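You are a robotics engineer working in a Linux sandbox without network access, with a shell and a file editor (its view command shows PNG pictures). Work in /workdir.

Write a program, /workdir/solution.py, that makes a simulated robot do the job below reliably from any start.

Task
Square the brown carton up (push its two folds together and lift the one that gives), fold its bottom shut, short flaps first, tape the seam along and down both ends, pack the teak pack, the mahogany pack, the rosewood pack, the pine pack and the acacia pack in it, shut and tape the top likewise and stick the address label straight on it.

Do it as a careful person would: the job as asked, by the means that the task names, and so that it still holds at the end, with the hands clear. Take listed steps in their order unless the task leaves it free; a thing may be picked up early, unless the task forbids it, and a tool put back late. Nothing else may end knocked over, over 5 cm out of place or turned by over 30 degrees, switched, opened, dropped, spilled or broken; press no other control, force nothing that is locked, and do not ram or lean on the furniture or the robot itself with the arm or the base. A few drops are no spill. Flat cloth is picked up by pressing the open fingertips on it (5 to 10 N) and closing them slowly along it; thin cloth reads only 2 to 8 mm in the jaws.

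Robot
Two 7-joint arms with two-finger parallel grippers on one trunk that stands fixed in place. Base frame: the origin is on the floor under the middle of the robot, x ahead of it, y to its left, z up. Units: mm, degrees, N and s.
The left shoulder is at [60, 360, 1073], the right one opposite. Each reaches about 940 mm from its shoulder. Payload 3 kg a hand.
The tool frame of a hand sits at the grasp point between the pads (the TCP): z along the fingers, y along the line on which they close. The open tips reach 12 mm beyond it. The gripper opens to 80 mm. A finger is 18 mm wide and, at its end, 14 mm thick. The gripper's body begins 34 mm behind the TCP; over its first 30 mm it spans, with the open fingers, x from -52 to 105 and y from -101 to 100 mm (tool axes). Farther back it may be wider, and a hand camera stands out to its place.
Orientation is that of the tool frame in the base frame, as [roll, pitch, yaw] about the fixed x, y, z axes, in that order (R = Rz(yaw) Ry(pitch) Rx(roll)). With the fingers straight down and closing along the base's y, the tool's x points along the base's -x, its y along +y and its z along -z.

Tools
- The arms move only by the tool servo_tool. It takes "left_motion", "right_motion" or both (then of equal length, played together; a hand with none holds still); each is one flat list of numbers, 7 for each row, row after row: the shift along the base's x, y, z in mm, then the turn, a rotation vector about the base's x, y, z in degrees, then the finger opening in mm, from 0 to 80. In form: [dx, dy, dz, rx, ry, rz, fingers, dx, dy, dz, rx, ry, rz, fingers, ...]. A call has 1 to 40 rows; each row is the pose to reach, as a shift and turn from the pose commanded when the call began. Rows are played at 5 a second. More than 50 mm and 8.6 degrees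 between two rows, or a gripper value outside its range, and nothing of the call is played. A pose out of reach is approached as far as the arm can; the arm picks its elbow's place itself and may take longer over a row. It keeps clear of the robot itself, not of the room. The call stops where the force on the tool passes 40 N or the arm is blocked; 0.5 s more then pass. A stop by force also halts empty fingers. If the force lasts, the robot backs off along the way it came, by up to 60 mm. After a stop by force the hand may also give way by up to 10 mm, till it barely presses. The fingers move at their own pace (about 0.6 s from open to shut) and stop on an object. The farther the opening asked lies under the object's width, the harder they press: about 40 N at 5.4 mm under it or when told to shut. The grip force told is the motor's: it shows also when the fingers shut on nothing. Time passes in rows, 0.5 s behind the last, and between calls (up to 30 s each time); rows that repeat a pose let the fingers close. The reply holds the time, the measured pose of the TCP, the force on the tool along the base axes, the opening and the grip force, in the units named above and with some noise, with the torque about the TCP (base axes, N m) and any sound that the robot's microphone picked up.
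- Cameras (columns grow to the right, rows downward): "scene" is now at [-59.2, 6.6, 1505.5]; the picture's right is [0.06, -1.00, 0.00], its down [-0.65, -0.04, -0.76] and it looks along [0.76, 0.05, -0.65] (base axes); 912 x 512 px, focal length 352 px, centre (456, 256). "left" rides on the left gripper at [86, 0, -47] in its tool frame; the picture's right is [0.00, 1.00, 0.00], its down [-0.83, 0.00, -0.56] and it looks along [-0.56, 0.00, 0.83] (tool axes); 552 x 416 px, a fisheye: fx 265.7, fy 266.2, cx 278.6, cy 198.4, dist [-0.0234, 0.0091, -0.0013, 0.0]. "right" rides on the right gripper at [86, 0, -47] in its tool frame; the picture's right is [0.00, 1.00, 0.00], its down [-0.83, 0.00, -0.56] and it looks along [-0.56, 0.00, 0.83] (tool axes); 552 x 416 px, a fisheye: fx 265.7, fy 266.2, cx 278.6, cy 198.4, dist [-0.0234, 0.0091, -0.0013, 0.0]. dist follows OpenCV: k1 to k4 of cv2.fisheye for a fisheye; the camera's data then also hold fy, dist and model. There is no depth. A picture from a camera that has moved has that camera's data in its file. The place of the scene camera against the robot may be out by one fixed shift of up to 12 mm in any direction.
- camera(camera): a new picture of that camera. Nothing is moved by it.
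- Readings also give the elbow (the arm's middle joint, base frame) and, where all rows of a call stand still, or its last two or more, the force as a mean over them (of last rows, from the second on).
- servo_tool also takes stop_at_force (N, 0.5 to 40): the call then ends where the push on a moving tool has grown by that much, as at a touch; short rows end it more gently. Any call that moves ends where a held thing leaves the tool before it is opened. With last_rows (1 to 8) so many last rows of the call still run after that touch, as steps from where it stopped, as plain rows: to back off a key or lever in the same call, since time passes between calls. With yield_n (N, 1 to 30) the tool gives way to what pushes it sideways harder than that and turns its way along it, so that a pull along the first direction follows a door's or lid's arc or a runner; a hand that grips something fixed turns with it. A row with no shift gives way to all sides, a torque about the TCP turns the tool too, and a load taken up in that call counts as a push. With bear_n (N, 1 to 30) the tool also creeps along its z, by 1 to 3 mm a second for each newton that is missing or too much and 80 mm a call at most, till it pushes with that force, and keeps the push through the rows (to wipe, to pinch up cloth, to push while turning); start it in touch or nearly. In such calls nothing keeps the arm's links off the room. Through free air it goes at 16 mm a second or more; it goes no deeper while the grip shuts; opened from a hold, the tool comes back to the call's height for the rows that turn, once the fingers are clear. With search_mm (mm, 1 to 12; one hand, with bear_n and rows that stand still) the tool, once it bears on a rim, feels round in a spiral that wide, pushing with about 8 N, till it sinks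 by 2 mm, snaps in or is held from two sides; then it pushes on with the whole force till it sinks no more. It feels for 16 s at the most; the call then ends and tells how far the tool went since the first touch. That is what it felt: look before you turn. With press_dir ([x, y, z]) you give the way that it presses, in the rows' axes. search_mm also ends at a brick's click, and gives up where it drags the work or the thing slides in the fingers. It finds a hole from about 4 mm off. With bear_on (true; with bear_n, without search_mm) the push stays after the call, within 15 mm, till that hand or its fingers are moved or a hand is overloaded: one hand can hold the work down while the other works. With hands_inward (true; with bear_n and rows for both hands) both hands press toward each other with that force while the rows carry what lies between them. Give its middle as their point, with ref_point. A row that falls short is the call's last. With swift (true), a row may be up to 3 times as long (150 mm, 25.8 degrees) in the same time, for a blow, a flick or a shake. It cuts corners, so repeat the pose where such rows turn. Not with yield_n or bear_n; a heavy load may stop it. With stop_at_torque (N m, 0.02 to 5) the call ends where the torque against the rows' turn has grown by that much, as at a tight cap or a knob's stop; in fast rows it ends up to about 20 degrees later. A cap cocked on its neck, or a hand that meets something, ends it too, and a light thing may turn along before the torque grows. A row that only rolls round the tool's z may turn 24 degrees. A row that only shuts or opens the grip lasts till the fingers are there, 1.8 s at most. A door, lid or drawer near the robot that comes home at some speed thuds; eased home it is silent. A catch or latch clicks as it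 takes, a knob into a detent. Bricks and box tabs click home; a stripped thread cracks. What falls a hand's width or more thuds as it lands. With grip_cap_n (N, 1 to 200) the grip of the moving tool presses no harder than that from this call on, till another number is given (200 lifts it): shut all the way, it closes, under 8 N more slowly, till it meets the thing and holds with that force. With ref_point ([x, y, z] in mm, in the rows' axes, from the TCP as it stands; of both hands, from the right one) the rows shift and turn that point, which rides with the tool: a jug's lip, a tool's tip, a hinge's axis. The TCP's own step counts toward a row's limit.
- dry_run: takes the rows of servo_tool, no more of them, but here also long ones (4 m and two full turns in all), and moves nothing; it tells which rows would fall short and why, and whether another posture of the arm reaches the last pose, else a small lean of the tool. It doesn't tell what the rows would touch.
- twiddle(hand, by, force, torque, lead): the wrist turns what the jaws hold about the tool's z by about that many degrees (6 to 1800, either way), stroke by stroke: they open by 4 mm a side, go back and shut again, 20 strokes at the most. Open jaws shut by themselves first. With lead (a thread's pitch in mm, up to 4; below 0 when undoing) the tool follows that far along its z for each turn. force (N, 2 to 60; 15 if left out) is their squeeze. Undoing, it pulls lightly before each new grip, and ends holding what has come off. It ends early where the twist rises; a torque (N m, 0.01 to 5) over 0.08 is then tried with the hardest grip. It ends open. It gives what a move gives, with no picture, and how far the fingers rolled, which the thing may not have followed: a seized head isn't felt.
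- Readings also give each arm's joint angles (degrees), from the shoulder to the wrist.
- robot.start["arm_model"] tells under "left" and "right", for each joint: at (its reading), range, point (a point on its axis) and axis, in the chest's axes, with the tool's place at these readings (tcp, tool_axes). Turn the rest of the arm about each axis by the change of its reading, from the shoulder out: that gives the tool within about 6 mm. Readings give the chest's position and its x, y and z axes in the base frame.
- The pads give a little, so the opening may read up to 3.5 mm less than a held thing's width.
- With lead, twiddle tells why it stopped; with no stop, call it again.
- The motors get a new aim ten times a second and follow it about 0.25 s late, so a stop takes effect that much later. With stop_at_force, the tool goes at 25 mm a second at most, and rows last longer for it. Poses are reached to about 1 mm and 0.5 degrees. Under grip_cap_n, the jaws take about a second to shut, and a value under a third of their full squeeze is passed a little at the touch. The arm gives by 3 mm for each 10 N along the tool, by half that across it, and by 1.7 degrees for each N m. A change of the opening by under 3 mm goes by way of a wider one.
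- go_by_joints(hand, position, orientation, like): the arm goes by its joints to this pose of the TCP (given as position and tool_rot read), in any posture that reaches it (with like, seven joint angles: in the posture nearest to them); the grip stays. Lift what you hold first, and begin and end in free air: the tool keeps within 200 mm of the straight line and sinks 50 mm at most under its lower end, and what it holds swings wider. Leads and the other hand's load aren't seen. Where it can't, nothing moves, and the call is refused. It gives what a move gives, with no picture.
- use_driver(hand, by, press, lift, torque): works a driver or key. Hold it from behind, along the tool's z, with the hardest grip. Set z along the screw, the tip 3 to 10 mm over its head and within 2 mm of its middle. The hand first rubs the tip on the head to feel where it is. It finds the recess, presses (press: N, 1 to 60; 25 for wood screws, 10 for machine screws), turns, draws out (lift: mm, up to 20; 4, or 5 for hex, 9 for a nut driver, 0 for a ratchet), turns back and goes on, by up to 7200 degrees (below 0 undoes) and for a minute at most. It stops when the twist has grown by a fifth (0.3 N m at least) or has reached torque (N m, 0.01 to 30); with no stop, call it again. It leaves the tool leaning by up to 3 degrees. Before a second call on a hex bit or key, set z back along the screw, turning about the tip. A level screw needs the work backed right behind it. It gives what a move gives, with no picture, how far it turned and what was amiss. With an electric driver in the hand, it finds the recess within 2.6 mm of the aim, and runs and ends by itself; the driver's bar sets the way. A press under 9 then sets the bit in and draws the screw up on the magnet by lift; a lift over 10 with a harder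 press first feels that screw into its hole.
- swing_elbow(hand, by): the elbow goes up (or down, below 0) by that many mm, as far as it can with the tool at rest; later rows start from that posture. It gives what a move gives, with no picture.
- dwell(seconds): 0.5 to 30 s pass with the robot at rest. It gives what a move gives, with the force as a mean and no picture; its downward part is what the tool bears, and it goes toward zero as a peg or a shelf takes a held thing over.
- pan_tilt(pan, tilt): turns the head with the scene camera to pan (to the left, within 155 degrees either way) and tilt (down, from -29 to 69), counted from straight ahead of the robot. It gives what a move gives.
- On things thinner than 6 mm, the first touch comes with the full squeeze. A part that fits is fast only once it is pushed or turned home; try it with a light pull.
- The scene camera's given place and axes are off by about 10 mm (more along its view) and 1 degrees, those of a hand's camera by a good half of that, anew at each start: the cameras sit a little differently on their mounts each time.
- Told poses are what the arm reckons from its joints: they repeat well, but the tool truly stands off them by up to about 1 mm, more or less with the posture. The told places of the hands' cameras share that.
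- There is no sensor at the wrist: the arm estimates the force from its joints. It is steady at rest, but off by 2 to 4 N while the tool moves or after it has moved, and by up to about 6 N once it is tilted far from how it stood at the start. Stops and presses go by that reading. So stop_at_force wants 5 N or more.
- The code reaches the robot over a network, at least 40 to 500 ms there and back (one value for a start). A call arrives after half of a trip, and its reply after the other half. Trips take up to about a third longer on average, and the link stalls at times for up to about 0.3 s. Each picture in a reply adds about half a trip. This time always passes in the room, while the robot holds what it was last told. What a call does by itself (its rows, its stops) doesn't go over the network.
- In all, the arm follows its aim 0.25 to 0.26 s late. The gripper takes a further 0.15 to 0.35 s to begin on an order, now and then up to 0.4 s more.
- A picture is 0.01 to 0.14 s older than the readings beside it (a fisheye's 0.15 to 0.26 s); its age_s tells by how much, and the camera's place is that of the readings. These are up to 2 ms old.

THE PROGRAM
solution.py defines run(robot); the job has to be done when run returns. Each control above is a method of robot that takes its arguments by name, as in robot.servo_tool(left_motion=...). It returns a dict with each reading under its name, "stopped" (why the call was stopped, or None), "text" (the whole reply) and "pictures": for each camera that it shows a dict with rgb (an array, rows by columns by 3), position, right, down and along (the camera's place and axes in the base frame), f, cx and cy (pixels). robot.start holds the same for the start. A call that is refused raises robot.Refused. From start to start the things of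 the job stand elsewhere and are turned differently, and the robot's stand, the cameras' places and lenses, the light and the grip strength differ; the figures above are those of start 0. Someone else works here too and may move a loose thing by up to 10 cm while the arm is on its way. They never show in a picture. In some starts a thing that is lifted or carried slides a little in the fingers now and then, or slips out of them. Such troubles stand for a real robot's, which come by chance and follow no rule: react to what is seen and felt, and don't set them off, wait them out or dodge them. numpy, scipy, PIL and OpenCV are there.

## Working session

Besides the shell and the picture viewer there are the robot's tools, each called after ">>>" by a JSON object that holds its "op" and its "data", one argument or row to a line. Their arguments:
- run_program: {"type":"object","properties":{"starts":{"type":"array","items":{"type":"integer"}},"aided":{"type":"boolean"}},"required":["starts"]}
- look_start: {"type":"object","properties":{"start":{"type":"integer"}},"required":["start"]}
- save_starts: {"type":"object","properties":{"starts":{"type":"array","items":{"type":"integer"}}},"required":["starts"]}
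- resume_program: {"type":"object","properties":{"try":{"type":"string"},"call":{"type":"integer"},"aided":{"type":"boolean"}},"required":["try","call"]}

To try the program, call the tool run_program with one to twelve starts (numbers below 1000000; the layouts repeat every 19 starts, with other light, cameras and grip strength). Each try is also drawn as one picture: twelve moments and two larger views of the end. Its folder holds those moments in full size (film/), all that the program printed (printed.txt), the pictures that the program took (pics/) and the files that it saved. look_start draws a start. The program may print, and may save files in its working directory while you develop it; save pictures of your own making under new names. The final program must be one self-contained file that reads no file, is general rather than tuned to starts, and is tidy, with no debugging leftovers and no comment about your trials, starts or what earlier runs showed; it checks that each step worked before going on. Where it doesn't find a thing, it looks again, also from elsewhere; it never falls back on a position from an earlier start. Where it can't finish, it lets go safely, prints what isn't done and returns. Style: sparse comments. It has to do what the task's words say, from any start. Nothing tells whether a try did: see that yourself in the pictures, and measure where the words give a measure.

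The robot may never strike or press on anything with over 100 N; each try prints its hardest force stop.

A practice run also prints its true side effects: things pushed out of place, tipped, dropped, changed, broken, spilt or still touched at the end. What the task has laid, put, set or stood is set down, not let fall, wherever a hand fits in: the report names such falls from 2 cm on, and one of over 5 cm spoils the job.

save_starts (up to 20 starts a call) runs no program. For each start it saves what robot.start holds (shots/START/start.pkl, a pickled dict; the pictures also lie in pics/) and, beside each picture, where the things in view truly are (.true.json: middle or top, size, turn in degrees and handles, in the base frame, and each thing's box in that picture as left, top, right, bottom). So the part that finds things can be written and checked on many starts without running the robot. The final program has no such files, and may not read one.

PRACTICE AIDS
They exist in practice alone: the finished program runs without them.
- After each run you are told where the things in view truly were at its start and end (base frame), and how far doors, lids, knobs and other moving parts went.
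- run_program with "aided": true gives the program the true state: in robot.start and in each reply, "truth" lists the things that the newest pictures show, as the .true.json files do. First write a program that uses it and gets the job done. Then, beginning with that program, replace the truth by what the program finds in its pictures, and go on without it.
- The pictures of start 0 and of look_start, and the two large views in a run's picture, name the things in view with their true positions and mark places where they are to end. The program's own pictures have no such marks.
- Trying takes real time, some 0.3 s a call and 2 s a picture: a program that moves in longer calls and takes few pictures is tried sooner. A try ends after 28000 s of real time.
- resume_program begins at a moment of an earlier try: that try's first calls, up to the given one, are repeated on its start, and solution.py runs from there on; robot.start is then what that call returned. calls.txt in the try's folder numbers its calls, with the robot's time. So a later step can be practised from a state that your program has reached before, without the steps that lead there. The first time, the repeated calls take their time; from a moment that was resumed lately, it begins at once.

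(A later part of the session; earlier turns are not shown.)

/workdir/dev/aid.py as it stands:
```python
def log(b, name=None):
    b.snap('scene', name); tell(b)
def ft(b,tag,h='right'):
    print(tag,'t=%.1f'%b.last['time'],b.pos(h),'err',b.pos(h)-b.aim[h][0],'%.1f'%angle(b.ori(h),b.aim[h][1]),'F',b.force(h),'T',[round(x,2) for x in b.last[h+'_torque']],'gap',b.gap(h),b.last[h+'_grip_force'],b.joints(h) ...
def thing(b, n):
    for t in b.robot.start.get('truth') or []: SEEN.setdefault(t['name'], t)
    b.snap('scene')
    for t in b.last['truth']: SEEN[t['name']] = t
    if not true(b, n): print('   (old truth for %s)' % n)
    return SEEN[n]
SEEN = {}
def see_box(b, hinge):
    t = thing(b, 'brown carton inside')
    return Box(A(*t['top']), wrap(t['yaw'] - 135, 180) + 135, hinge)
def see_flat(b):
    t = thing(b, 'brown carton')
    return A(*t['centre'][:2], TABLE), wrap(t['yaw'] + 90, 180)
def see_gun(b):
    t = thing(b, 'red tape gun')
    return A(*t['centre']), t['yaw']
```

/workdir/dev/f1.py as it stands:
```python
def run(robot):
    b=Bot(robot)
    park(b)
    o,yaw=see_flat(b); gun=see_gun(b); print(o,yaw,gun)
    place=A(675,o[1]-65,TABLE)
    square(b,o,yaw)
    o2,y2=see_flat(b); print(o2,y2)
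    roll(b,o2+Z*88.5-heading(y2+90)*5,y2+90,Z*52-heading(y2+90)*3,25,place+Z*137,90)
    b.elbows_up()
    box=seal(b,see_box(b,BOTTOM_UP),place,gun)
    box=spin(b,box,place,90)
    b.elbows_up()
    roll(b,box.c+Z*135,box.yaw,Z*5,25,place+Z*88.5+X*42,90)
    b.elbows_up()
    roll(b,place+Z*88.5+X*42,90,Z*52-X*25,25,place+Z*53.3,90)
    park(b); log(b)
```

```bash
cd /workdir; ls dev; wc -l dev/lib1.py dev/job.py dev/aid.py dev/f1.py
```

```text
aid.py
box.py
cmp.py
e1.py
e10.py
e11.py
e12.py
e13.py
e14.py
e15.py
e16.py
e17.py
e18.py
e19.py
e2.py
e20.py
e21.py
e22.py
e23.py
e3.py
e4.py
e5.py
e6.py
e7.py
e8.py
e9.py
f1.py
gun.py
job.py
kin.py
last.sh
last2.sh
lib0.py
lib1.py
mk.sh
mock.py
mont.py
pp.sh
sim.py
sq.py
study.py
t1.py
t2.py
tools.py
  179 dev/lib1.py
  243 dev/job.py
   20 dev/aid.py
   16 dev/f1.py
  458 total
```

```bash
cd /workdir/dev; cat lib1.py; cat aid.py; cat f1.py
```

```text
import pickle
import cv2
import numpy as np
from scipy.spatial.transform import Rotation as Rot
np.set_printoptions(precision=1, suppress=True, linewidth=200)
X, Y, Z = np.eye(3)
FLAT = X + Y
HANDS = ('left', 'right')
lerp = np.interp
norm = np.linalg.norm


def A(*v): return np.array(v, float)
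def sin(d): return np.sin(np.radians(d))
def cos(d): return np.cos(np.radians(d))
def unit(v): return np.asarray(v, float) / norm(v)
def rot(axis, deg): return Rot.from_rotvec(unit(axis) * np.radians(deg)).as_matrix()
def angle(Ra, Rb): return np.degrees(Rot.from_matrix(Rb @ Ra.T).magnitude())
def heading(yaw): return A(cos(yaw), sin(yaw), 0)
def bearing(v): return np.degrees(np.arctan2(v[1], v[0]))
def wrap(a, period=360): return (a + period / 2) % period - period / 2


def frame(z, x=None, y=None):
    z = unit(z)
    x = np.cross(y, z) if x is None else x - z * (x @ z)
    x = unit(x)
    return np.column_stack([x, np.cross(z, x), z])


DOWN = frame(-Z, x=-X)


def shifted(pose, d): return (pose[0] + d,) + tuple(pose[1:])
def up(pose, h): return shifted(pose, Z * h)
def turned(pose, c, Q, d=0): return (c + d + Q @ (pose[0] - c), Q @ pose[1], pose[2])


def swing_twist(R):
    k = np.cross(-Z, R[:, 2])
    swing = k / (norm(k) + 1e-12) * np.arccos(np.clip(-R[2, 2], -1, 1))
    T = DOWN.T @ Rot.from_rotvec(-swing).as_matrix() @ R
    return swing, np.degrees(np.arctan2(T[1, 0], T[0, 0]))


class Trouble(Exception):
    pass


class Bot:
    def __init__(self, robot):
        self.robot = robot
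        self.last = dict(robot.start)
        self.aim, self.shoulder = {}, {}
        axes = np.array(self.last['chest axes'], float)
        for h in HANDS:
            self.shoulder[h] = self.last['chest position'] + A(*self.last['arm_model'][h]['point'][0]) @ axes
            self.aim[h] = (self.pos(h), self.ori(h), 0. if self.last[h + '_grip_force'] > 8 else min(80., max(0., self.gap(h))))

    def pos(self, h): return A(*self.last[h + '_position'])
    def ori(self, h): return Rot.from_euler('xyz', self.last[h + '_tool_rot'], degrees=True).as_matrix()
    def force(self, h): return A(*self.last[h + '_contact_force'])
    def gap(self, h): return self.last[h + '_finger_gap']
    def joints(self, h): return A(*self.last[h + '_joint angles'])
    def sync(self, h): self.aim[h] = (self.pos(h), self.ori(h), self.aim[h][2])

    def take(self, reply):
        self.last.update(reply)
        return reply

    def posture(self, h, p, R):
        """With the elbow up: shoulder-to-wrist distance, wrist bend, last joint's angle."""
        z, S = R[:, 2], self.shoulder[h]
        fore = unit(p - S - 100 * Z)
        for _ in range(3):
            side = unit(fore - z * (fore @ z))
            to = p - 207 * z - 88 * side - S
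            d = unit(to)
            a = np.degrees(np.arccos(np.clip((norm(to) ** 2 + 393 ** 2 - 327 ** 2) / (786 * norm(to)), -1, 1))) - 12
            fore = d * cos(a) - unit(Z - d * d[2]) * sin(a)
        roll = np.degrees(np.arctan2(side @ R[:, 1], -side @ R[:, 0])) * (1 if h == 'right' else -1)
        return norm(to), np.degrees(np.arccos(fore @ z)), wrap(roll + 45) - 45

    def between(self, h, a, b):
        """Poses from a to b as a function of 0..1, the wrist rolling the way its range allows; and the turn's size."""
        size = angle(a[1], b[1])
        if size < 40:
            v = Rot.from_matrix(b[1] @ a[1].T).as_rotvec()
            return lambda t: (a[0] + (b[0] - a[0]) * t, Rot.from_rotvec(v * t).as_matrix() @ a[1], b[2]), size
        (sa, ta), (sb, tb) = swing_twist(a[1]), swing_twist(b[1])
        roll = (self.posture(h, *b[:2])[2] - self.posture(h, *a[:2])[2]) * (1 if h == 'right' else -1)
        dt = roll + wrap(tb - ta - roll)

        def at(t):
            R = Rot.from_rotvec(sa + (sb - sa) * t).as_matrix() @ DOWN @ rot(Z, ta + dt * t)
            return a[0] + (b[0] - a[0]) * t, R, b[2]
        return at, 12 * max(angle(at(i / 12)[1], at((i + 1) / 12)[1]) for i in range(12))

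    def go(self, left=None, right=None, step=45., turn=8.2, hold=0, **options):
        ways = {h: w if isinstance(w, list) else [w] for h, w in zip(HANDS, (left, right)) if w is not None}
        now = {h: self.aim[h] for h in ways}
        rows = {h: [] for h in ways}
        for k in range(max(map(len, ways.values()))):
            legs, n = {}, 1
            for h, w in ways.items():
                to = tuple(c if v is None else v for v, c in zip(tuple(w[min(k, len(w) - 1)]) + (None, None), now[h]))
                legs[h], size = self.between(h, now[h], to)
                n = max(n, int(np.ceil(max(norm(to[0] - now[h][0]) / step, size / turn) - 1e-6)))
                now[h] = to
            for h in ways:
                rows[h] += [legs[h]((i + 1) / n) for i in range(n)]
        return self.play({h: r + r[-1:] * hold for h, r in rows.items()}, **options)

    def play(self, rows, **options):
        for i in range(0, len(next(iter(rows.values()))), 40):
            motion = {}
            for h, r in rows.items():
                p0, R0, _ = self.aim[h]
                motion[h + '_motion'] = [float(v) for p, R, g in r[i:i + 40] for v in
                                         (*(p - p0), *Rot.from_matrix(R @ R0.T).as_rotvec(degrees=True), g)]
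            reply = self.take(self.robot.servo_tool(**motion, **options))
            self.aim.update({h: r[i:i + 40][-1] for h, r in rows.items()})
            why = reply['stopped'] or ('short' if 'as far as the arm can' in reply['text'] else None)
            if why:
                print('  STOP', why, [l[:260] for l in reply['text'].split('\n') if 'as far as the arm can' in l])
                for h in rows:
                    self.sync(h)
                if 'stop_at_force' not in options:
                    raise Trouble(why)
                return why

    def mv(self, h, *way, **options):
        return self.go(**{h: list(way)}, **options)

    def elbows_up(self, *hands):
        for h in hands or HANDS:
            try:
                self.take(self.robot.swing_elbow(hand=h, by=300))
            except self.robot.Refused as e:
                print('   swing refused', e)

    def grip(self, h, g, hold=1, **options):
        return self.mv(h, (None, None, g), hold=hold, **options)

    def show(s, tag='', hands='lr'):
        print(tag, 't=%.1f' % s.last['time'])
        for h in HANDS:
            if h[0] in hands: print('   ', h[0], s.pos(h), 'err', s.pos(h) - s.aim[h][0], '%.1f' % angle(s.ori(h), s.aim[h][1]), 'F', s.force(h), 'gap', s.gap(h), s.last[h + '_grip_force'], s.joints(h).round().astype(int), A(*s.posture(h, s.pos(h), s.ori(h))).round())
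        t = [l for l in s.last['text'].split('\n') if 'sound' in l or 'hear' in l]
        if t: print('    ', t)

    def snap(s, cam, name=None):
        rep = s.take(s.robot.camera(camera=cam)); pic = rep['pictures'][cam]
        if name:
            pickle.dump({**pic, 'truth': rep.get('truth')}, open(name + '.pkl', 'wb'))
            cv2.imwrite(name + '.png', pic['rgb'][:, :, ::-1])
        return pic


def view(eye, at, below=Z, g=80):
    along = unit(at - eye); right = unit(np.cross(below, along)); down = np.cross(along, right)
    R = np.column_stack([right, down, along]) @ np.array([[0, 1, 0], [-.8269, 0, -.5623], [-.5623, 0, .8269]])
    return eye - R @ A(86, 0, -47), R, g


def tell(b):
    out = []
    for t in b.last.get('truth') or []:
        n = t['name'].replace('brown carton', 'C')
        if 'now' in t:
            if 'flap' in n and abs(t['now']) < .5 or n in ('C back wall', 'C right wall'): continue
            out.append('%s %.0f' % (n[2:].replace(' flap', '').replace('bottom', 'B').replace('top', 'T'), t['now']))
        elif n == 'C': out.append('C %s yaw %s tilt %s' % (t['centre'], t['yaw'], t['tilt']))
        elif n == 'C inside': out.append('in %s %s' % (t['top'], t['yaw']))
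    print('    T:', '; '.join(sorted(out)))
def true(b, n): return next((t for t in b.last['truth'] if t['name'] == n), None)
def full(b):
    for t in b.last['truth']:
        if 'carton' in t['name']: print('     ',t['name'][13:],*[v for k,v in t.items() if k in('centre','pivot','axis','now','yaw','tilt','top')])
def log(b, name=None):
    b.snap('scene', name); tell(b)
def ft(b,tag,h='right'):
    print(tag,'t=%.1f'%b.last['time'],b.pos(h),'err',b.pos(h)-b.aim[h][0],'%.1f'%angle(b.ori(h),b.aim[h][1]),'F',b.force(h),'T',[round(x,2) for x in b.last[h+'_torque']],'gap',b.gap(h),b.last[h+'_grip_force'],b.joints(h).round().astype(int),[l for l in b.last['text'].split('\n') if 'heard' in l])
def thing(b, n):
    for t in b.robot.start.get('truth') or []: SEEN.setdefault(t['name'], t)
    b.snap('scene')
    for t in b.last['truth']: SEEN[t['name']] = t
    if not true(b, n): print('   (old truth for %s)' % n)
    return SEEN[n]
SEEN = {}
def see_box(b, hinge):
    t = thing(b, 'brown carton inside')
    return Box(A(*t['top']), wrap(t['yaw'] - 135, 180) + 135, hinge)
def see_flat(b):
    t = thing(b, 'brown carton')
    return A(*t['centre'][:2], TABLE), wrap(t['yaw'] + 90, 180)
def see_gun(b):
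    t = thing(b, 'red tape gun')
    return A(*t['centre']), t['yaw']
def run(robot):
    b=Bot(robot)
    park(b)
    o,yaw=see_flat(b); gun=see_gun(b); print(o,yaw,gun)
    place=A(675,o[1]-65,TABLE)
    square(b,o,yaw)
    o2,y2=see_flat(b); print(o2,y2)
    roll(b,o2+Z*88.5-heading(y2+90)*5,y2+90,Z*52-heading(y2+90)*3,25,place+Z*137,90)
    b.elbows_up()
    box=seal(b,see_box(b,BOTTOM_UP),place,gun)
    box=spin(b,box,place,90)
    b.elbows_up()
    roll(b,box.c+Z*135,box.yaw,Z*5,25,place+Z*88.5+X*42,90)
    b.elbows_up()
    roll(b,place+Z*88.5+X*42,90,Z*52-X*25,25,place+Z*53.3,90)
    park(b); log(b)
```

```bash
cd /workdir/dev; cat job.py
```

```text
TABLE = 740.
LONG, WIDE, CARD = 121.5, 87., 1.75
PARK = {'left': (A(430, 470, 1100), DOWN, 80), 'right': (A(430, -470, 1100), DOWN, 80)}
SAFE = 1080.


class Box:
    """A standing carton: its middle on the table, s along the seam to the left, n across it away from the robot."""

    def __init__(self, c, yaw, hinge):
        self.c, self.yaw, self.hinge = A(c[0], c[1], TABLE), yaw, hinge
        self.s, self.n = heading(yaw), heading(yaw - 90)
        self.rim = self.c + Z * hinge
        self.top = self.rim + Z * 5.3


BOTTOM_UP, UPRIGHT = 183., 98.2


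def at_height(pose, z): return (A(pose[0][0], pose[0][1], max(z, pose[0][2])),) + tuple(pose[1:])


def over(b, h, pose, z=SAFE):
    """Up, across and down to a pose."""
    return [at_height(b.aim[h], z), at_height(pose, z), pose]


def park(b, *hands):
    b.go(**{h: [at_height(b.aim[h], SAFE), PARK[h]] for h in hands or HANDS})


def square(b, o, yaw):
    f, e = heading(yaw), heading(yaw + 90)

    def at_fold(side, a, z, tilt, g, ahead=0):
        R = frame(-Z * cos(tilt) - side * e * sin(tilt), x=side * e)
        return o + e * a + f * ahead + Z * z - R @ A(-9, 0, 12), R, g

    def squeeze(t, pre):
        shift = 170 * (cos(2) - cos(t))
        tilt = lerp(t, [40, 64], [5, 21])
        return (at_fold(1, 120 + 3.5 * sin(t) - shift - pre, 1 + 18 * sin(tilt), tilt, 60),
                at_fold(-1, -121.5 - 170 * cos(t) - shift + pre, 170 * sin(t) - 1, -12, 30, -8))

    def lift(t, pre=None, down=None):
        pre = lerp(t, [12, 25, 80, 92], [7, 3, 2.5, 1]) if pre is None else pre
        down = lerp(t, [75, 88, 110, 130], [1, 7, 5, 3]) if down is None else down
        foot = -120 - 170 * (cos(2) - cos(min(t, 75)))
        rock, rise = lerp(t, [25, 75, 88, 100], [0, 12, 12, 0]), lerp(t, [25, 75, 88], [0, 12, 12])
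        tilt, wall = max(5 + rise, min(t, 88) - 40), t + rock
        left = at_fold(1, foot + 240 * cos(rise) + 3.5 * sin(wall) - pre - 4 * sin(tilt), 2.6 + 240 * sin(rise), tilt, 60)
        u, v = e * cos(rock) + Z * sin(rock), Z * cos(rock) - e * sin(rock)
        R = frame(-v * cos(12) + u * sin(12), x=-f)
        touch = -3.5 * sin(wall) + (9 - 3.5 * cos(wall)) * .21 if wall < 78 else max((9 * cos(wall) - 3.5) / sin(wall), -9.2)
        corner = o + e * (foot - 170 * cos(t)) + Z * (3.5 + 170 * sin(t))
        return left, (corner + u * (touch + pre) - v * (9 + down) - R @ A(0, -30, 12), R, 60)

    def both(pairs, **options):
        return b.go(left=[p[0] for p in pairs], right=[p[1] for p in pairs], **options)

    l, r = squeeze(2, -6)
    b.go(left=over(b, 'left', up(l, 20), 900), right=over(b, 'right', up(r, 20), 900))
    b.go(left=l, right=r, step=8)
    both([squeeze(2, 16)], step=4, hold=2); b.show('squeeze')
    both([squeeze(t, lerp(t, [4, 10, 22], [16, 9, 3])) for t in (3, 4, 5, 6, 7, 8, 10, 12, *range(13, 65, 3))], hold=1); b.show('open'); log(b)
    b.robot.dwell(seconds=6)
    back = [(squeeze(t, lerp(t, [12, 30], [-8, 0]))[0], squeeze(t, 0)[1]) for t in range(60, 11, -4)]
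    both(back + [(back[-1][0], shifted(back[-1][1], -e * 6)), (back[-1][0], shifted(back[-1][1], Z * 70 - e * 6))]); log(b)
    l, r = lift(15, -8, 0)
    b.go(left=[l], right=[up(r, 70), up(r, 25), r], step=25); log(b)
    both([lift(t) for t in (*range(15, 88, 3), 88)], hold=1); b.show('lifted'); log(b)
    l = lift(88)[0]
    b.go(left=[shifted(l, e * a + Z * z) for a, z in ((0, -15), (8, -20), (25, -15), (50, 30), (150, 160))],
         right=[lift(t)[1] for t in (90, 93, 96, 100, 100)], step=12)
    b.go(right=[lift(t)[1] for t in np.arange(100, 133, 2.5)], hold=2); b.show('over', 'r'); log(b)
    b.robot.dwell(seconds=15)
    b.go(right=[lift(t, -2, -2)[1] for t in range(130, 100, -5)] + [shifted(lift(100, -2, -2)[1], -e * 30 + Z * 4)]); log(b)
    b.mv('right', shifted(b.aim['right'], e * 70), step=8, hold=1)
    b.mv('right', shifted(b.aim['right'], -e * 15), shifted(b.aim['right'], -e * 15 + Z * 80)); log(b)


def wall_grip(c, n, tilt, lean):
    R = frame(-n * cos(tilt) - lean * sin(tilt), x=lean)
    return c - R @ A(9, 0, 12), R, 20


def roll(b, middle, yaw, grip, tilt, to, to_yaw):
    """Takes the carton by its end walls and turns it a quarter away from the robot; middle is that of the walls."""
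    s, n = heading(yaw), heading(yaw - 90)

    def hands(pre, Q=np.eye(3), d=0):
        return [turned(wall_grip(middle + grip + s * k * (123.5 - pre), s * k, tilt, -n), middle, Q, d) for k in (1, -1)]

    l, r = hands(-40)
    b.go(left=over(b, 'left', up(l, 30), 1000), right=over(b, 'right', up(r, 30), 1000))
    b.go(*hands(-15))
    b.go(*hands(7), step=6, hold=2); b.show('held'); log(b)
    rise, way = to[2] - middle[2], []
    for a in (0, 5, 15, 30, 45, 60, 75, 85, 90):
        z = lerp(a, [0, 15, 45, 75, 90], [max(860, middle[2] + 20), 905, 935, max(900, to[2] + 35), to[2] + 15])
        k = lerp(a, [15, 85], [0, 1])
        way.append(hands(7, rot(Z, (to_yaw - yaw) * k) @ rot(s, a), (to - middle) * FLAT * k + Z * (z - middle[2])))
    b.go([w[0] for w in way], [w[1] for w in way], hold=1); b.show('rolled'); log(b)
    Q = rot(Z, to_yaw - yaw) @ rot(s, 90)
    b.go(*hands(7, Q, to - middle - Z), step=5, hold=1); b.show('down')
    b.go(*hands(-8, Q, to - middle - Z), step=5)
    l, r = hands(-40, Q, to - middle + Z * 30)
    b.go(left=[l, at_height(l, 1000)], right=[r, at_height(r, 1000)]); log(b)


def swing(b, box, c, yaw):
    """Turns the open carton by its near long flap."""
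    P = (box.rim - box.n * WIDE + Z * 70, frame(-Z, x=box.s), 44)
    b.go(left=over(b, 'left', P, P[0][2] + 60), right=[at_height(b.aim['right'], SAFE), PARK['right']])
    b.grip('left', 0); b.show('pinch', 'l')
    P = (P[0] + Z, P[1], 0)
    b.mv('left', *[turned(P, box.c, rot(Z, (yaw - box.yaw) * t), (c - box.c) * FLAT * t) for t in np.linspace(0, 1, 20)], hold=1)
    b.grip('left', 44)
    b.mv('left', up(b.aim['left'], 60)); log(b)


def spin(b, box, c, by):
    """Turns the shut carton between both hands, a pair of walls at a time; returns it as it then stands."""
    first = 45 + .3 * bearing(c)
    while by > 0:
        quarters = int(np.floor((box.yaw - first + 1) / 90))
        side = box.yaw - 90 * quarters
        turn, half = min(by, first + 90 - side), (WIDE if quarters % 2 else LONG) + CARD

        def hands(pre, t=0., lift=0):
            out = []
            for k in (1, -1):
                n = heading(side) * k
                R = frame(-Z * cos(8) - n * sin(8), x=n)
                P = (box.top + n * (half - pre) + Z * (lift - 24) - R @ A(-9, 0, 12), R, 70)
                out.append(turned(P, box.c, rot(Z, turn * t), (c - box.c) * t))
            return out

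        b.go(*[over(b, h, p, box.top[2] + 45) for h, p in zip(HANDS, hands(-14))])
        way = [hands(4, t) for t in np.linspace(0, 1, int(turn / 6) + 2)]
        b.go(*hands(4), step=6, hold=1); b.show('spin')
        b.go([w[0] for w in way], [w[1] for w in way], hold=1)
        b.go(*map(list, zip(hands(-2, 1), hands(-14, 1), hands(-14, 1, 55))), step=25); log(b)
        box, by = Box(c, box.yaw + turn, box.hinge), by - turn
    return Box(box.c, wrap(box.yaw - 135, 180) + 135, box.hinge)


def fold_short(b, box, most, wait):
    def both(path, **options):
        ways = [[(box.rim + k * box.s * (LONG - a + 54) + box.n * 26 + Z * (h + 12), frame(-Z, x=-box.n), 80) for a, h in path] for k in (1, -1)]
        return b.go(*ways, **options) if not options.pop('come', 0) else b.go(*[over(b, h, w[0], box.rim[2] + 130) for h, w in zip(HANDS, ways)])

    def touch(t):
        if t <= 90:
            d = lerp(t, [0, 90], [56, 45])
            return d * sin(t) - CARD * cos(t), d * cos(t) + CARD * sin(t)
        a = lerp(t, [90, 130, 150, 165], [45, 45, 32, 24])
        return a, CARD / sin(t) - (a - 14) * np.tan(np.radians(t - 90))

    both([(-25, 60)], come=1)
    both([(-6, 56)] + [touch(t) for t in (*range(0, 130, 6), *np.linspace(130, most, 8))], hold=2); b.show('short'); log(b)
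    b.robot.dwell(seconds=wait)
    both([touch(t) for t in np.linspace(most, 90, 6)] + [(42, 20), (35, 50), (0, 120)], step=25); log(b)


def fold_long(b, box):
    def pose(k, t, pre, d=None):
        n, tilt = box.n * k, 30
        R = frame(-Z * cos(tilt) - n * sin(tilt), x=n)
        along, out = Z * cos(t) - n * sin(t), n * cos(t) + Z * sin(t)
        d = d or 58
        return box.rim + Z * 3.5 + n * WIDE + along * d + out * (CARD + 9 * abs(R[:, 0] @ out) - pre) - R[:, 2] * 12, R, 60

    def both(path, **options):
        return b.go(*[[pose(k, *p) for p in path] for k in (1, -1)], **options)

    b.go(*[over(b, h, pose(k, 0, -18), box.rim[2] + 135) for h, k in zip(HANDS, (1, -1))]); b.show('long ready')
    both([(0, -5)] + [(t, 1) for t in range(0, 46, 5)], hold=1); b.show('long 45'); log(b)
    both([(t, 1) for t in range(50, 91, 5)] + [(90, 4)], hold=5); b.show('long 90'); log(b)
    both([(t, -3) for t in range(85, 36, -8)] + [(37, -25, 110)]); log(b)


def seam_hold(box, h):
    R = frame(-Z * cos(35) - box.s * sin(35), x=box.s)
    return box.top + box.s * 95 + Z * h - R @ A(9, 0, 12), R, 80


def side_hold(box, h, out=0):
    R = frame(-Z * cos(40) - box.n * sin(40), x=box.n)
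    return box.top + box.n * (58 + out) - box.s * 10 + Z * h - R @ A(9, 0, 12), R, 60


def tape(b, box, gun, gun_yaw, whole):
    s, n = box.s, box.n
    u, w = heading(gun_yaw), heading(gun_yaw - 90)
    rest = (gun - u * 38 + w * 17, frame(-Z, x=-u), 60)

    def roller(a, z, lean):
        u, w = s * sin(lean) - Z * cos(lean), s * cos(lean) + Z * sin(lean)
        return box.top + s * a + Z * z - u * 179 - w * 33, frame(n, x=-u), 0

    hold = seam_hold if whole else side_hold
    b.go(left=over(b, 'left', hold(box, 65), box.top[2] + 130), right=over(b, 'right', up(rest, 70), box.top[2] + 130))
    b.elbows_up()
    b.go(left=hold(box, -7), right=rest, step=10, hold=1)
    b.grip('right', 0, hold=3); b.show('gun'); log(b)
    b.mv('right', up(rest, 30)[:2], step=10)
    end = LONG + CARD + 13
    begin = -85 if whole else 35
    beside = shifted(roller(-20, 60, -20), -n * 190)
    high = [at_height(rest, 960)[:2], (A(650, beside[0][1] - 60, max(1060, beside[0][2])), rest[1]), beside]
    b.mv('right', *high, roller(begin, 60, -10), roller(begin, 22, -10), hold=1); ft(b, 'start'); log(b)
    b.mv('right', roller(begin, 9.5, -10), step=3, hold=3); ft(b, 'touch')
    if whole:
        b.mv('right', roller(15, 9.5, -10), step=8, hold=1); ft(b, 'half'); log(b)
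        b.mv('left', seam_hold(box, 5), shifted(seam_hold(box, 40), s * 25), shifted(seam_hold(box, 60), s * 30 + n * 150), side_hold(box, 50, 45), side_hold(box, 8), step=30)
        b.mv('left', side_hold(box, -7), step=5, hold=1); b.show('side'); log(b)
    b.mv('right', roller(end - 18, 9.5, -10), step=8, hold=1); ft(b, 'edge')
    corner = [roller(end - 13 + 14.5 * sin(a), 14.5 * cos(a), -10 - 82 * a / 90) for a in (0, 22, 45, 68, 90)]
    b.mv('right', *corner, roller(end + 1, -8, -92), hold=1); ft(b, 'round')
    b.mv('right', roller(end - 4, -8, -92), step=2, hold=2); ft(b, 'wall')
    b.mv('right', roller(end - 4, -50, -92), step=4, hold=2); ft(b, 'down'); log(b)
    for lean in (-60, -50, -46, -42, -38):
        b.mv('right', roller(end - 13 + max(13, -27.9 * cos(lean + 159)) - 5, -50, lean), step=10, turn=5, hold=1); ft(b, 'cut %d' % lean)
        if 'snap' in b.last['text']:
            break
    b.mv('right', roller(end + 30, -45, lean), roller(end + 30, 60, -30), step=25); ft(b, 'away')
    b.mv('right', shifted(roller(end - 30, 70, -25), -n * 120), *high[::-1], up(rest, 25)[:2])
    b.go(left=[side_hold(box, 40, 15), up(side_hold(box, 40, 15), 40)], right=up(rest, 1)[:2], step=8, hold=1); ft(b, 'rest')
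    b.grip('right', 60)
    b.mv('right', at_height(b.aim['right'], box.top[2] + 60))
    b.elbows_up(); log(b)


def seal(b, box, place, gun):
    fold_short(b, box, *((160, 3) if box.hinge == BOTTOM_UP else (140, 20)))
    swing(b, see_box(b, box.hinge), place, 0)
    box = see_box(b, box.hinge)
    fold_long(b, box)
    tape(b, see_box(b, box.hinge), *see_gun(b), True)
    box = spin(b, see_box(b, box.hinge), place, 180)
    tape(b, box, *see_gun(b), False)
    return box
```

```bash
cd /workdir/dev; cat tools.py; cat mock.py; cat sim.py; cat mk.sh last2.sh pp.sh; ls /workdir; ls /workdir/tries 2>/dev/null | tail -5
```

```text
import sys; sys.path.insert(0,'/workdir/dev')
from lib0 import *
def load(f):
    if f.endswith('.pkl'): d=pickle.load(open(f,'rb'))
    else:
        d=json.load(open(f[:-4]+'.json')); d['rgb']=cv2.imread(f)[:,:,::-1].copy()
    c=Cam(d); c.truth=d.get('truth'); return c
def grid(cam,o,u,v,ur,vr,res=.5,step=20,gamma=1):
    im=cam.flat(o,u,v,ur,vr,res).copy()
    im=(255*(im/255.)**gamma).astype(np.uint8)
    ov=im.copy()
    for a in range(int(np.ceil(ur[0]/step))*step,int(ur[1]),step):
        x=int(round((a-ur[0])/res)); cv2.line(ov,(x,0),(x,im.shape[0]),(0,255,255),1)
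    for b in range(int(np.ceil(vr[0]/step))*step,int(vr[1]),step):
        y=int(round((b-vr[0])/res)); cv2.line(ov,(0,y),(im.shape[1],y),(0,255,255),1)
    im=cv2.addWeighted(im,.75,ov,.25,0)
    for a in range(int(np.ceil(ur[0]/step))*step,int(ur[1]),step):
        x=int(round((a-ur[0])/res)); cv2.putText(im,str(a),(x-10,10),0,.33,(255,255,0),1)
    for b in range(int(np.ceil(vr[0]/step))*step,int(vr[1]),step):
        y=int(round((b-vr[0])/res)); cv2.putText(im,str(b),(0,y+3),0,.33,(255,255,0),1)
    return im
def save(ims,cols=None,f='/workdir/pics/m.png'):
    if not isinstance(ims,list): ims=[ims]
    cols=cols or len(ims); h=max(i.shape[0] for i in ims); w=max(i.shape[1] for i in ims)
    W=np.zeros((h*((len(ims)+cols-1)//cols),w*cols,3),np.uint8)
    for k,i in enumerate(ims): W[(k//cols)*h:(k//cols)*h+i.shape[0],(k%cols)*w:(k%cols)*w+i.shape[1]]=i
    cv2.imwrite(f,W[:,:,::-1])
exec(open('/workdir/dev/kin.py').read())
def start(n): return pickle.load(open('/workdir/shots/%d/start.pkl'%n,'rb'))
def truth(n):
    out={}
    for c in ('left','right','scene'):
        for t in json.load(open('/workdir/shots/%d/pics/000_%s.true.json'%(n,c)))['things']: out[t['name']]=t
    return out
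sin=lambda d: np.sin(np.radians(d)); cos=lambda d: np.cos(np.radians(d))
# kinematic stand-in for the robot (dev only)
import pickle, numpy as np
from scipy.spatial.transform import Rotation as Rot
def unit(v): return np.asarray(v,float)/np.linalg.norm(v)
exec(open('/workdir/dev/kin.py').read())
def step(arm,p,R,q,pull=0.,w=np.ones(7)):
    q=q.copy(); mid=(arm.lo+arm.hi)/2; half=(arm.hi-arm.lo)/2
    for i in range(30):
        P,Q,ax,pt=arm.fk(q)
        e=np.r_[(p-P)/1000,Rot.from_matrix(R@Q.T).as_rotvec()*.3]
        if i and np.abs(e).max()<2e-4: break
        J=np.r_[np.cross(ax,P-pt).T/1000,ax.T*.3]
        ww=w.copy()
        for _ in range(3):
            Ji=(J*ww).T@np.linalg.inv((J*ww)@J.T+1e-5*np.eye(6))
            dq=np.degrees(Ji@e)
            if i==0 and pull: dq+=(np.eye(7)-Ji@J)@(-pull*(q-arm.rest))
            dq*=min(1,8/max(np.abs(dq).max(),1e-9))
            hit=((q+dq<arm.lo)|(q+dq>arm.hi))&(ww>0)
            if not hit.any(): break
            ww[hit]=0
        q=np.clip(q+dq,arm.lo,arm.hi)
    return q,np.linalg.norm(e[:3])*1000,np.degrees(np.linalg.norm(e[3:])/.3)
class Mock:
    class Refused(Exception): pass
    def __init__(s,n,pull=0.):
        s.start=pickle.load(open('/workdir/shots/%d/start.pkl'%n,'rb')); s.pull=pull
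        s.arm={h:Arm(s.start,h) for h in ('left','right')}
        s.q={h:np.array(s.start[h+'_joint angles'],float) for h in s.arm}
        for h in s.arm: s.arm[h].rest=np.array([0,0,0,110,0,50,0.])
        s.cmd={h:s.arm[h].fk(s.q[h])[:2] for h in s.arm}; s.g={h:80 for h in s.arm}; s.t=0; s.trace=[]; s.bad=[]
    def reply(s,text=''):
        r={'time':s.t,'stopped':None,'text':text,'pictures':{}}
        for h in s.arm:
            p,R=s.cmd[h]
            r.update({h+'_position':list(p),h+'_tool_rot':list(Rot.from_matrix(R).as_euler('xyz',degrees=True)),h+'_joint angles':list(s.q[h]),h+'_finger_gap':s.g[h],h+'_contact_force':[0,0,0],h+'_torque':[0,0,0],h+'_grip_force':0,h+'_elbow':list(s.arm[h].fk(s.q[h])[3][3])})
        return r
    def servo_tool(s,left_motion=None,right_motion=None,**k):
        M={h:np.reshape(m,(-1,7)) for h,m in (('left',left_motion),('right',right_motion)) if m is not None}
        base=dict(s.cmd)
        for i in range(len(next(iter(M.values())))):
            for h,m in M.items():
                p=base[h][0]+m[i,:3]; R=Rot.from_rotvec(m[i,3:6],degrees=True).as_matrix()@base[h][1]
                s.q[h],ep,er=step(s.arm[h],p,R,s.q[h],s.pull); s.cmd[h]=(p,R); s.g[h]=m[i,6]
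                if ep>2 or er>1.5: s.bad.append((round(s.t,1),h,p.round(),round(ep),round(er),s.q[h].round()))
            s.t+=.2; s.trace.append((s.t,dict(s.q)))
        s.t+=.7
        return s.reply()
    def dwell(s,seconds): s.t+=seconds; return s.reply()
    def swing_elbow(s,hand,by):
        a=s.arm[hand]; q=s.q[hand]; z0=a.fk(q)[3][3][2]
        for i in range(150):
            P,Q,ax,pt=a.fk(q); J=np.r_[np.cross(ax,P-pt).T/1000,ax.T*.3]; N=np.linalg.svd(J)[2][-1]
            g=(np.cross(ax[:3],pt[3]-pt[:3])[:,2]@N[:3])*np.sign(by)
            if abs(g)<4 or abs(pt[3][2]-z0)>=abs(by): break
            q2,ep,er=step(a,*s.cmd[hand],q+N*np.sign(g)*2)
            if ep>1 or (q2<=a.lo+.5).any() or (q2>=a.hi-.5).any(): break
            q=q2
        s.q[hand]=q; s.t+=1.5
        return s.reply()
import sys; sys.path.insert(0,'/workdir/dev')
from mock import Mock
import json
from tools import truth
exec(open('/workdir/solution.py').read())
V=len(sys.argv)==2
def log(b,name=None): pass
def see_flat(b):
    st['k']+=1
    return (A(*T['brown carton']['centre'][:2],740)-heading(yaw0+90)*(70 if st['k']>1 else 0),yaw0)
def see_gun(b): return A(*T['red tape gun']['centre']),T['red tape gun']['yaw']
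def see_box(b,h): return Box(st['c'],st['yaw'],h)
def wrapf(name,f):
    g=globals()[name]
    def w(b,*a): r=g(b,*a); f(*a); return r
    globals()[name]=w
wrapf('roll',lambda m,y,g,t,to,ty: st.update(c=to,yaw=ty))
wrapf('swing',lambda box,c,y: st.update(c=c,yaw=180+y))
def show(s,tag='',hands='lr'):
    m=s.robot; w={}
    for t,q in m.trace:
        for h in HANDS:
            a=m.arm[h]; d=np.minimum(q[h]-a.lo,a.hi-q[h]); d[3]=min(q[h][3]-30,174-q[h][3])
            if d.min()<w.get(h,(8,))[0]: w[h]=(int(d.min()),'q%d'%(d.argmin()+1))
    if V or w or m.bad: print('  %-10s %5.0f'%(tag,m.t),*[s.joints(h).round().astype(int) for h in HANDS],w,m.bad[:1])
    m.trace.clear(); m.bad.clear()
Bot.show=show
def ft(b,tag): b.show(tag)
for n in map(int,sys.argv[1:]):
    T=truth(n); print('layout',n)
    if 'red tape gun' not in T: T['red tape gun']={'centre':[760,T['brown carton']['centre'][1]-378,769],'yaw':0}
    yaw0=wrap(T['brown carton']['yaw']+90,180); st={'k':0}
    run(Mock(n))
#!/bin/bash
cd /workdir/dev; cat lib1.py job.py aid.py $1.py > ../solution.py; python3 -m py_compile ../solution.py
#!/bin/bash
cd /workdir; cat $(ls -d runs/*|tail -1)/printed.txt | cut -c1-${1:-200}
#!/bin/bash
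# usage: pp.sh cols scale rot names...   (names may carry @crop)
cd /workdir; d=$(ls -d runs/*|tail -1); c=$1; s=$2; r=$3; shift 3; f=""
for n in "$@"; do if [[ $n == *@* ]]; then f="$f $d/${n%@*}.png@${n#*@}"; else f="$f $d/$n.png"; fi; done
python3 dev/mont.py pics/m.png $c $s $r $f
__pycache__
dev
pics
runs
shots
solution.py
start0
```

View /workdir/start0/pics/000_scene.png

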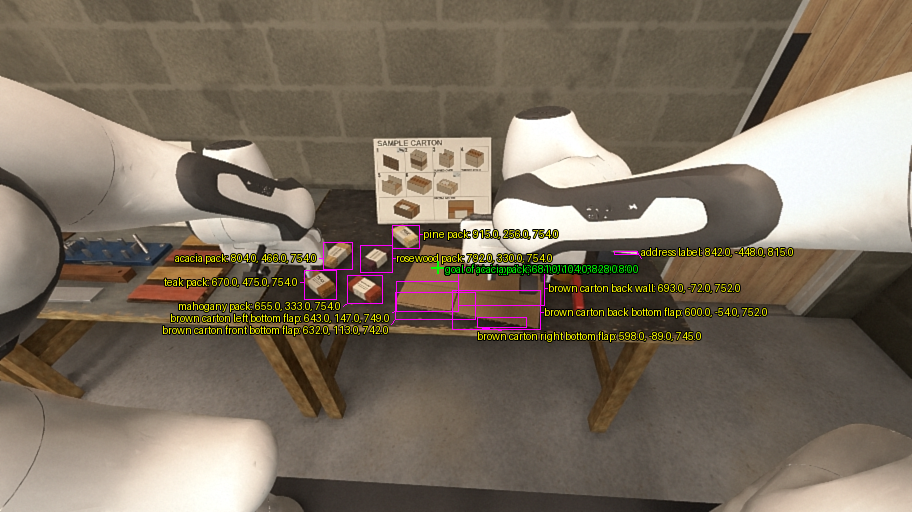

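```bash
cd /workdir/dev; sed -i 's/first = 45 + .3 \* bearing(c)/first = 45 - 1.6 * bearing(c)/' job.py; ./mk.sh f1; time python3 sim.py 0 1 6 11 13 2>&1 | cut -c1-220
```

```text
layout 0
[724.  95. 740.] -11.0 (array([ 760., -283.,  769.]), 0)
[710.6  26.3 740. ] -11.0
layout 1
[659. 211. 740.] 15.0 (array([ 811., -135.,  769.]), 2.0)
[677.1 143.4 740. ] 15.0
layout 6
[730.  15. 740.] 0.0 (array([ 744., -363.,  769.]), 5.0)
[730. -55. 740.] 0.0
layout 11
[719. -96. 740.] -20.0 (array([ 749., -463.,  769.]), 2.0)
[ 695.1 -161.8  740. ] -20.0
layout 13
[730. 215. 740.] 0.0 (array([ 744., -163.,  769.]), 5.0)
[730. 145. 740.] 0.0
real	0m4.747s
user	0m4.834s
sys	0m0.052s
```

```bash
cd /workdir/dev; python3 sim.py $(seq 0 18) 2>&1 | grep -v '^\[' | cut -c1-220 | tr '\n' ';'
```

```text
layout 0;layout 1;layout 2;layout 3;Traceback (most recent call last):;  File "/workdir/dev/sim.py", line 31, in <module>;    if 'red tape gun' not in T: T['red tape gun']={'centre':[760,T['brown carton']['centre'][1]-378,769],'yaw':0};                                                                 ~^^^^^^^^^^^^^^^^;KeyError: 'brown carton';
```

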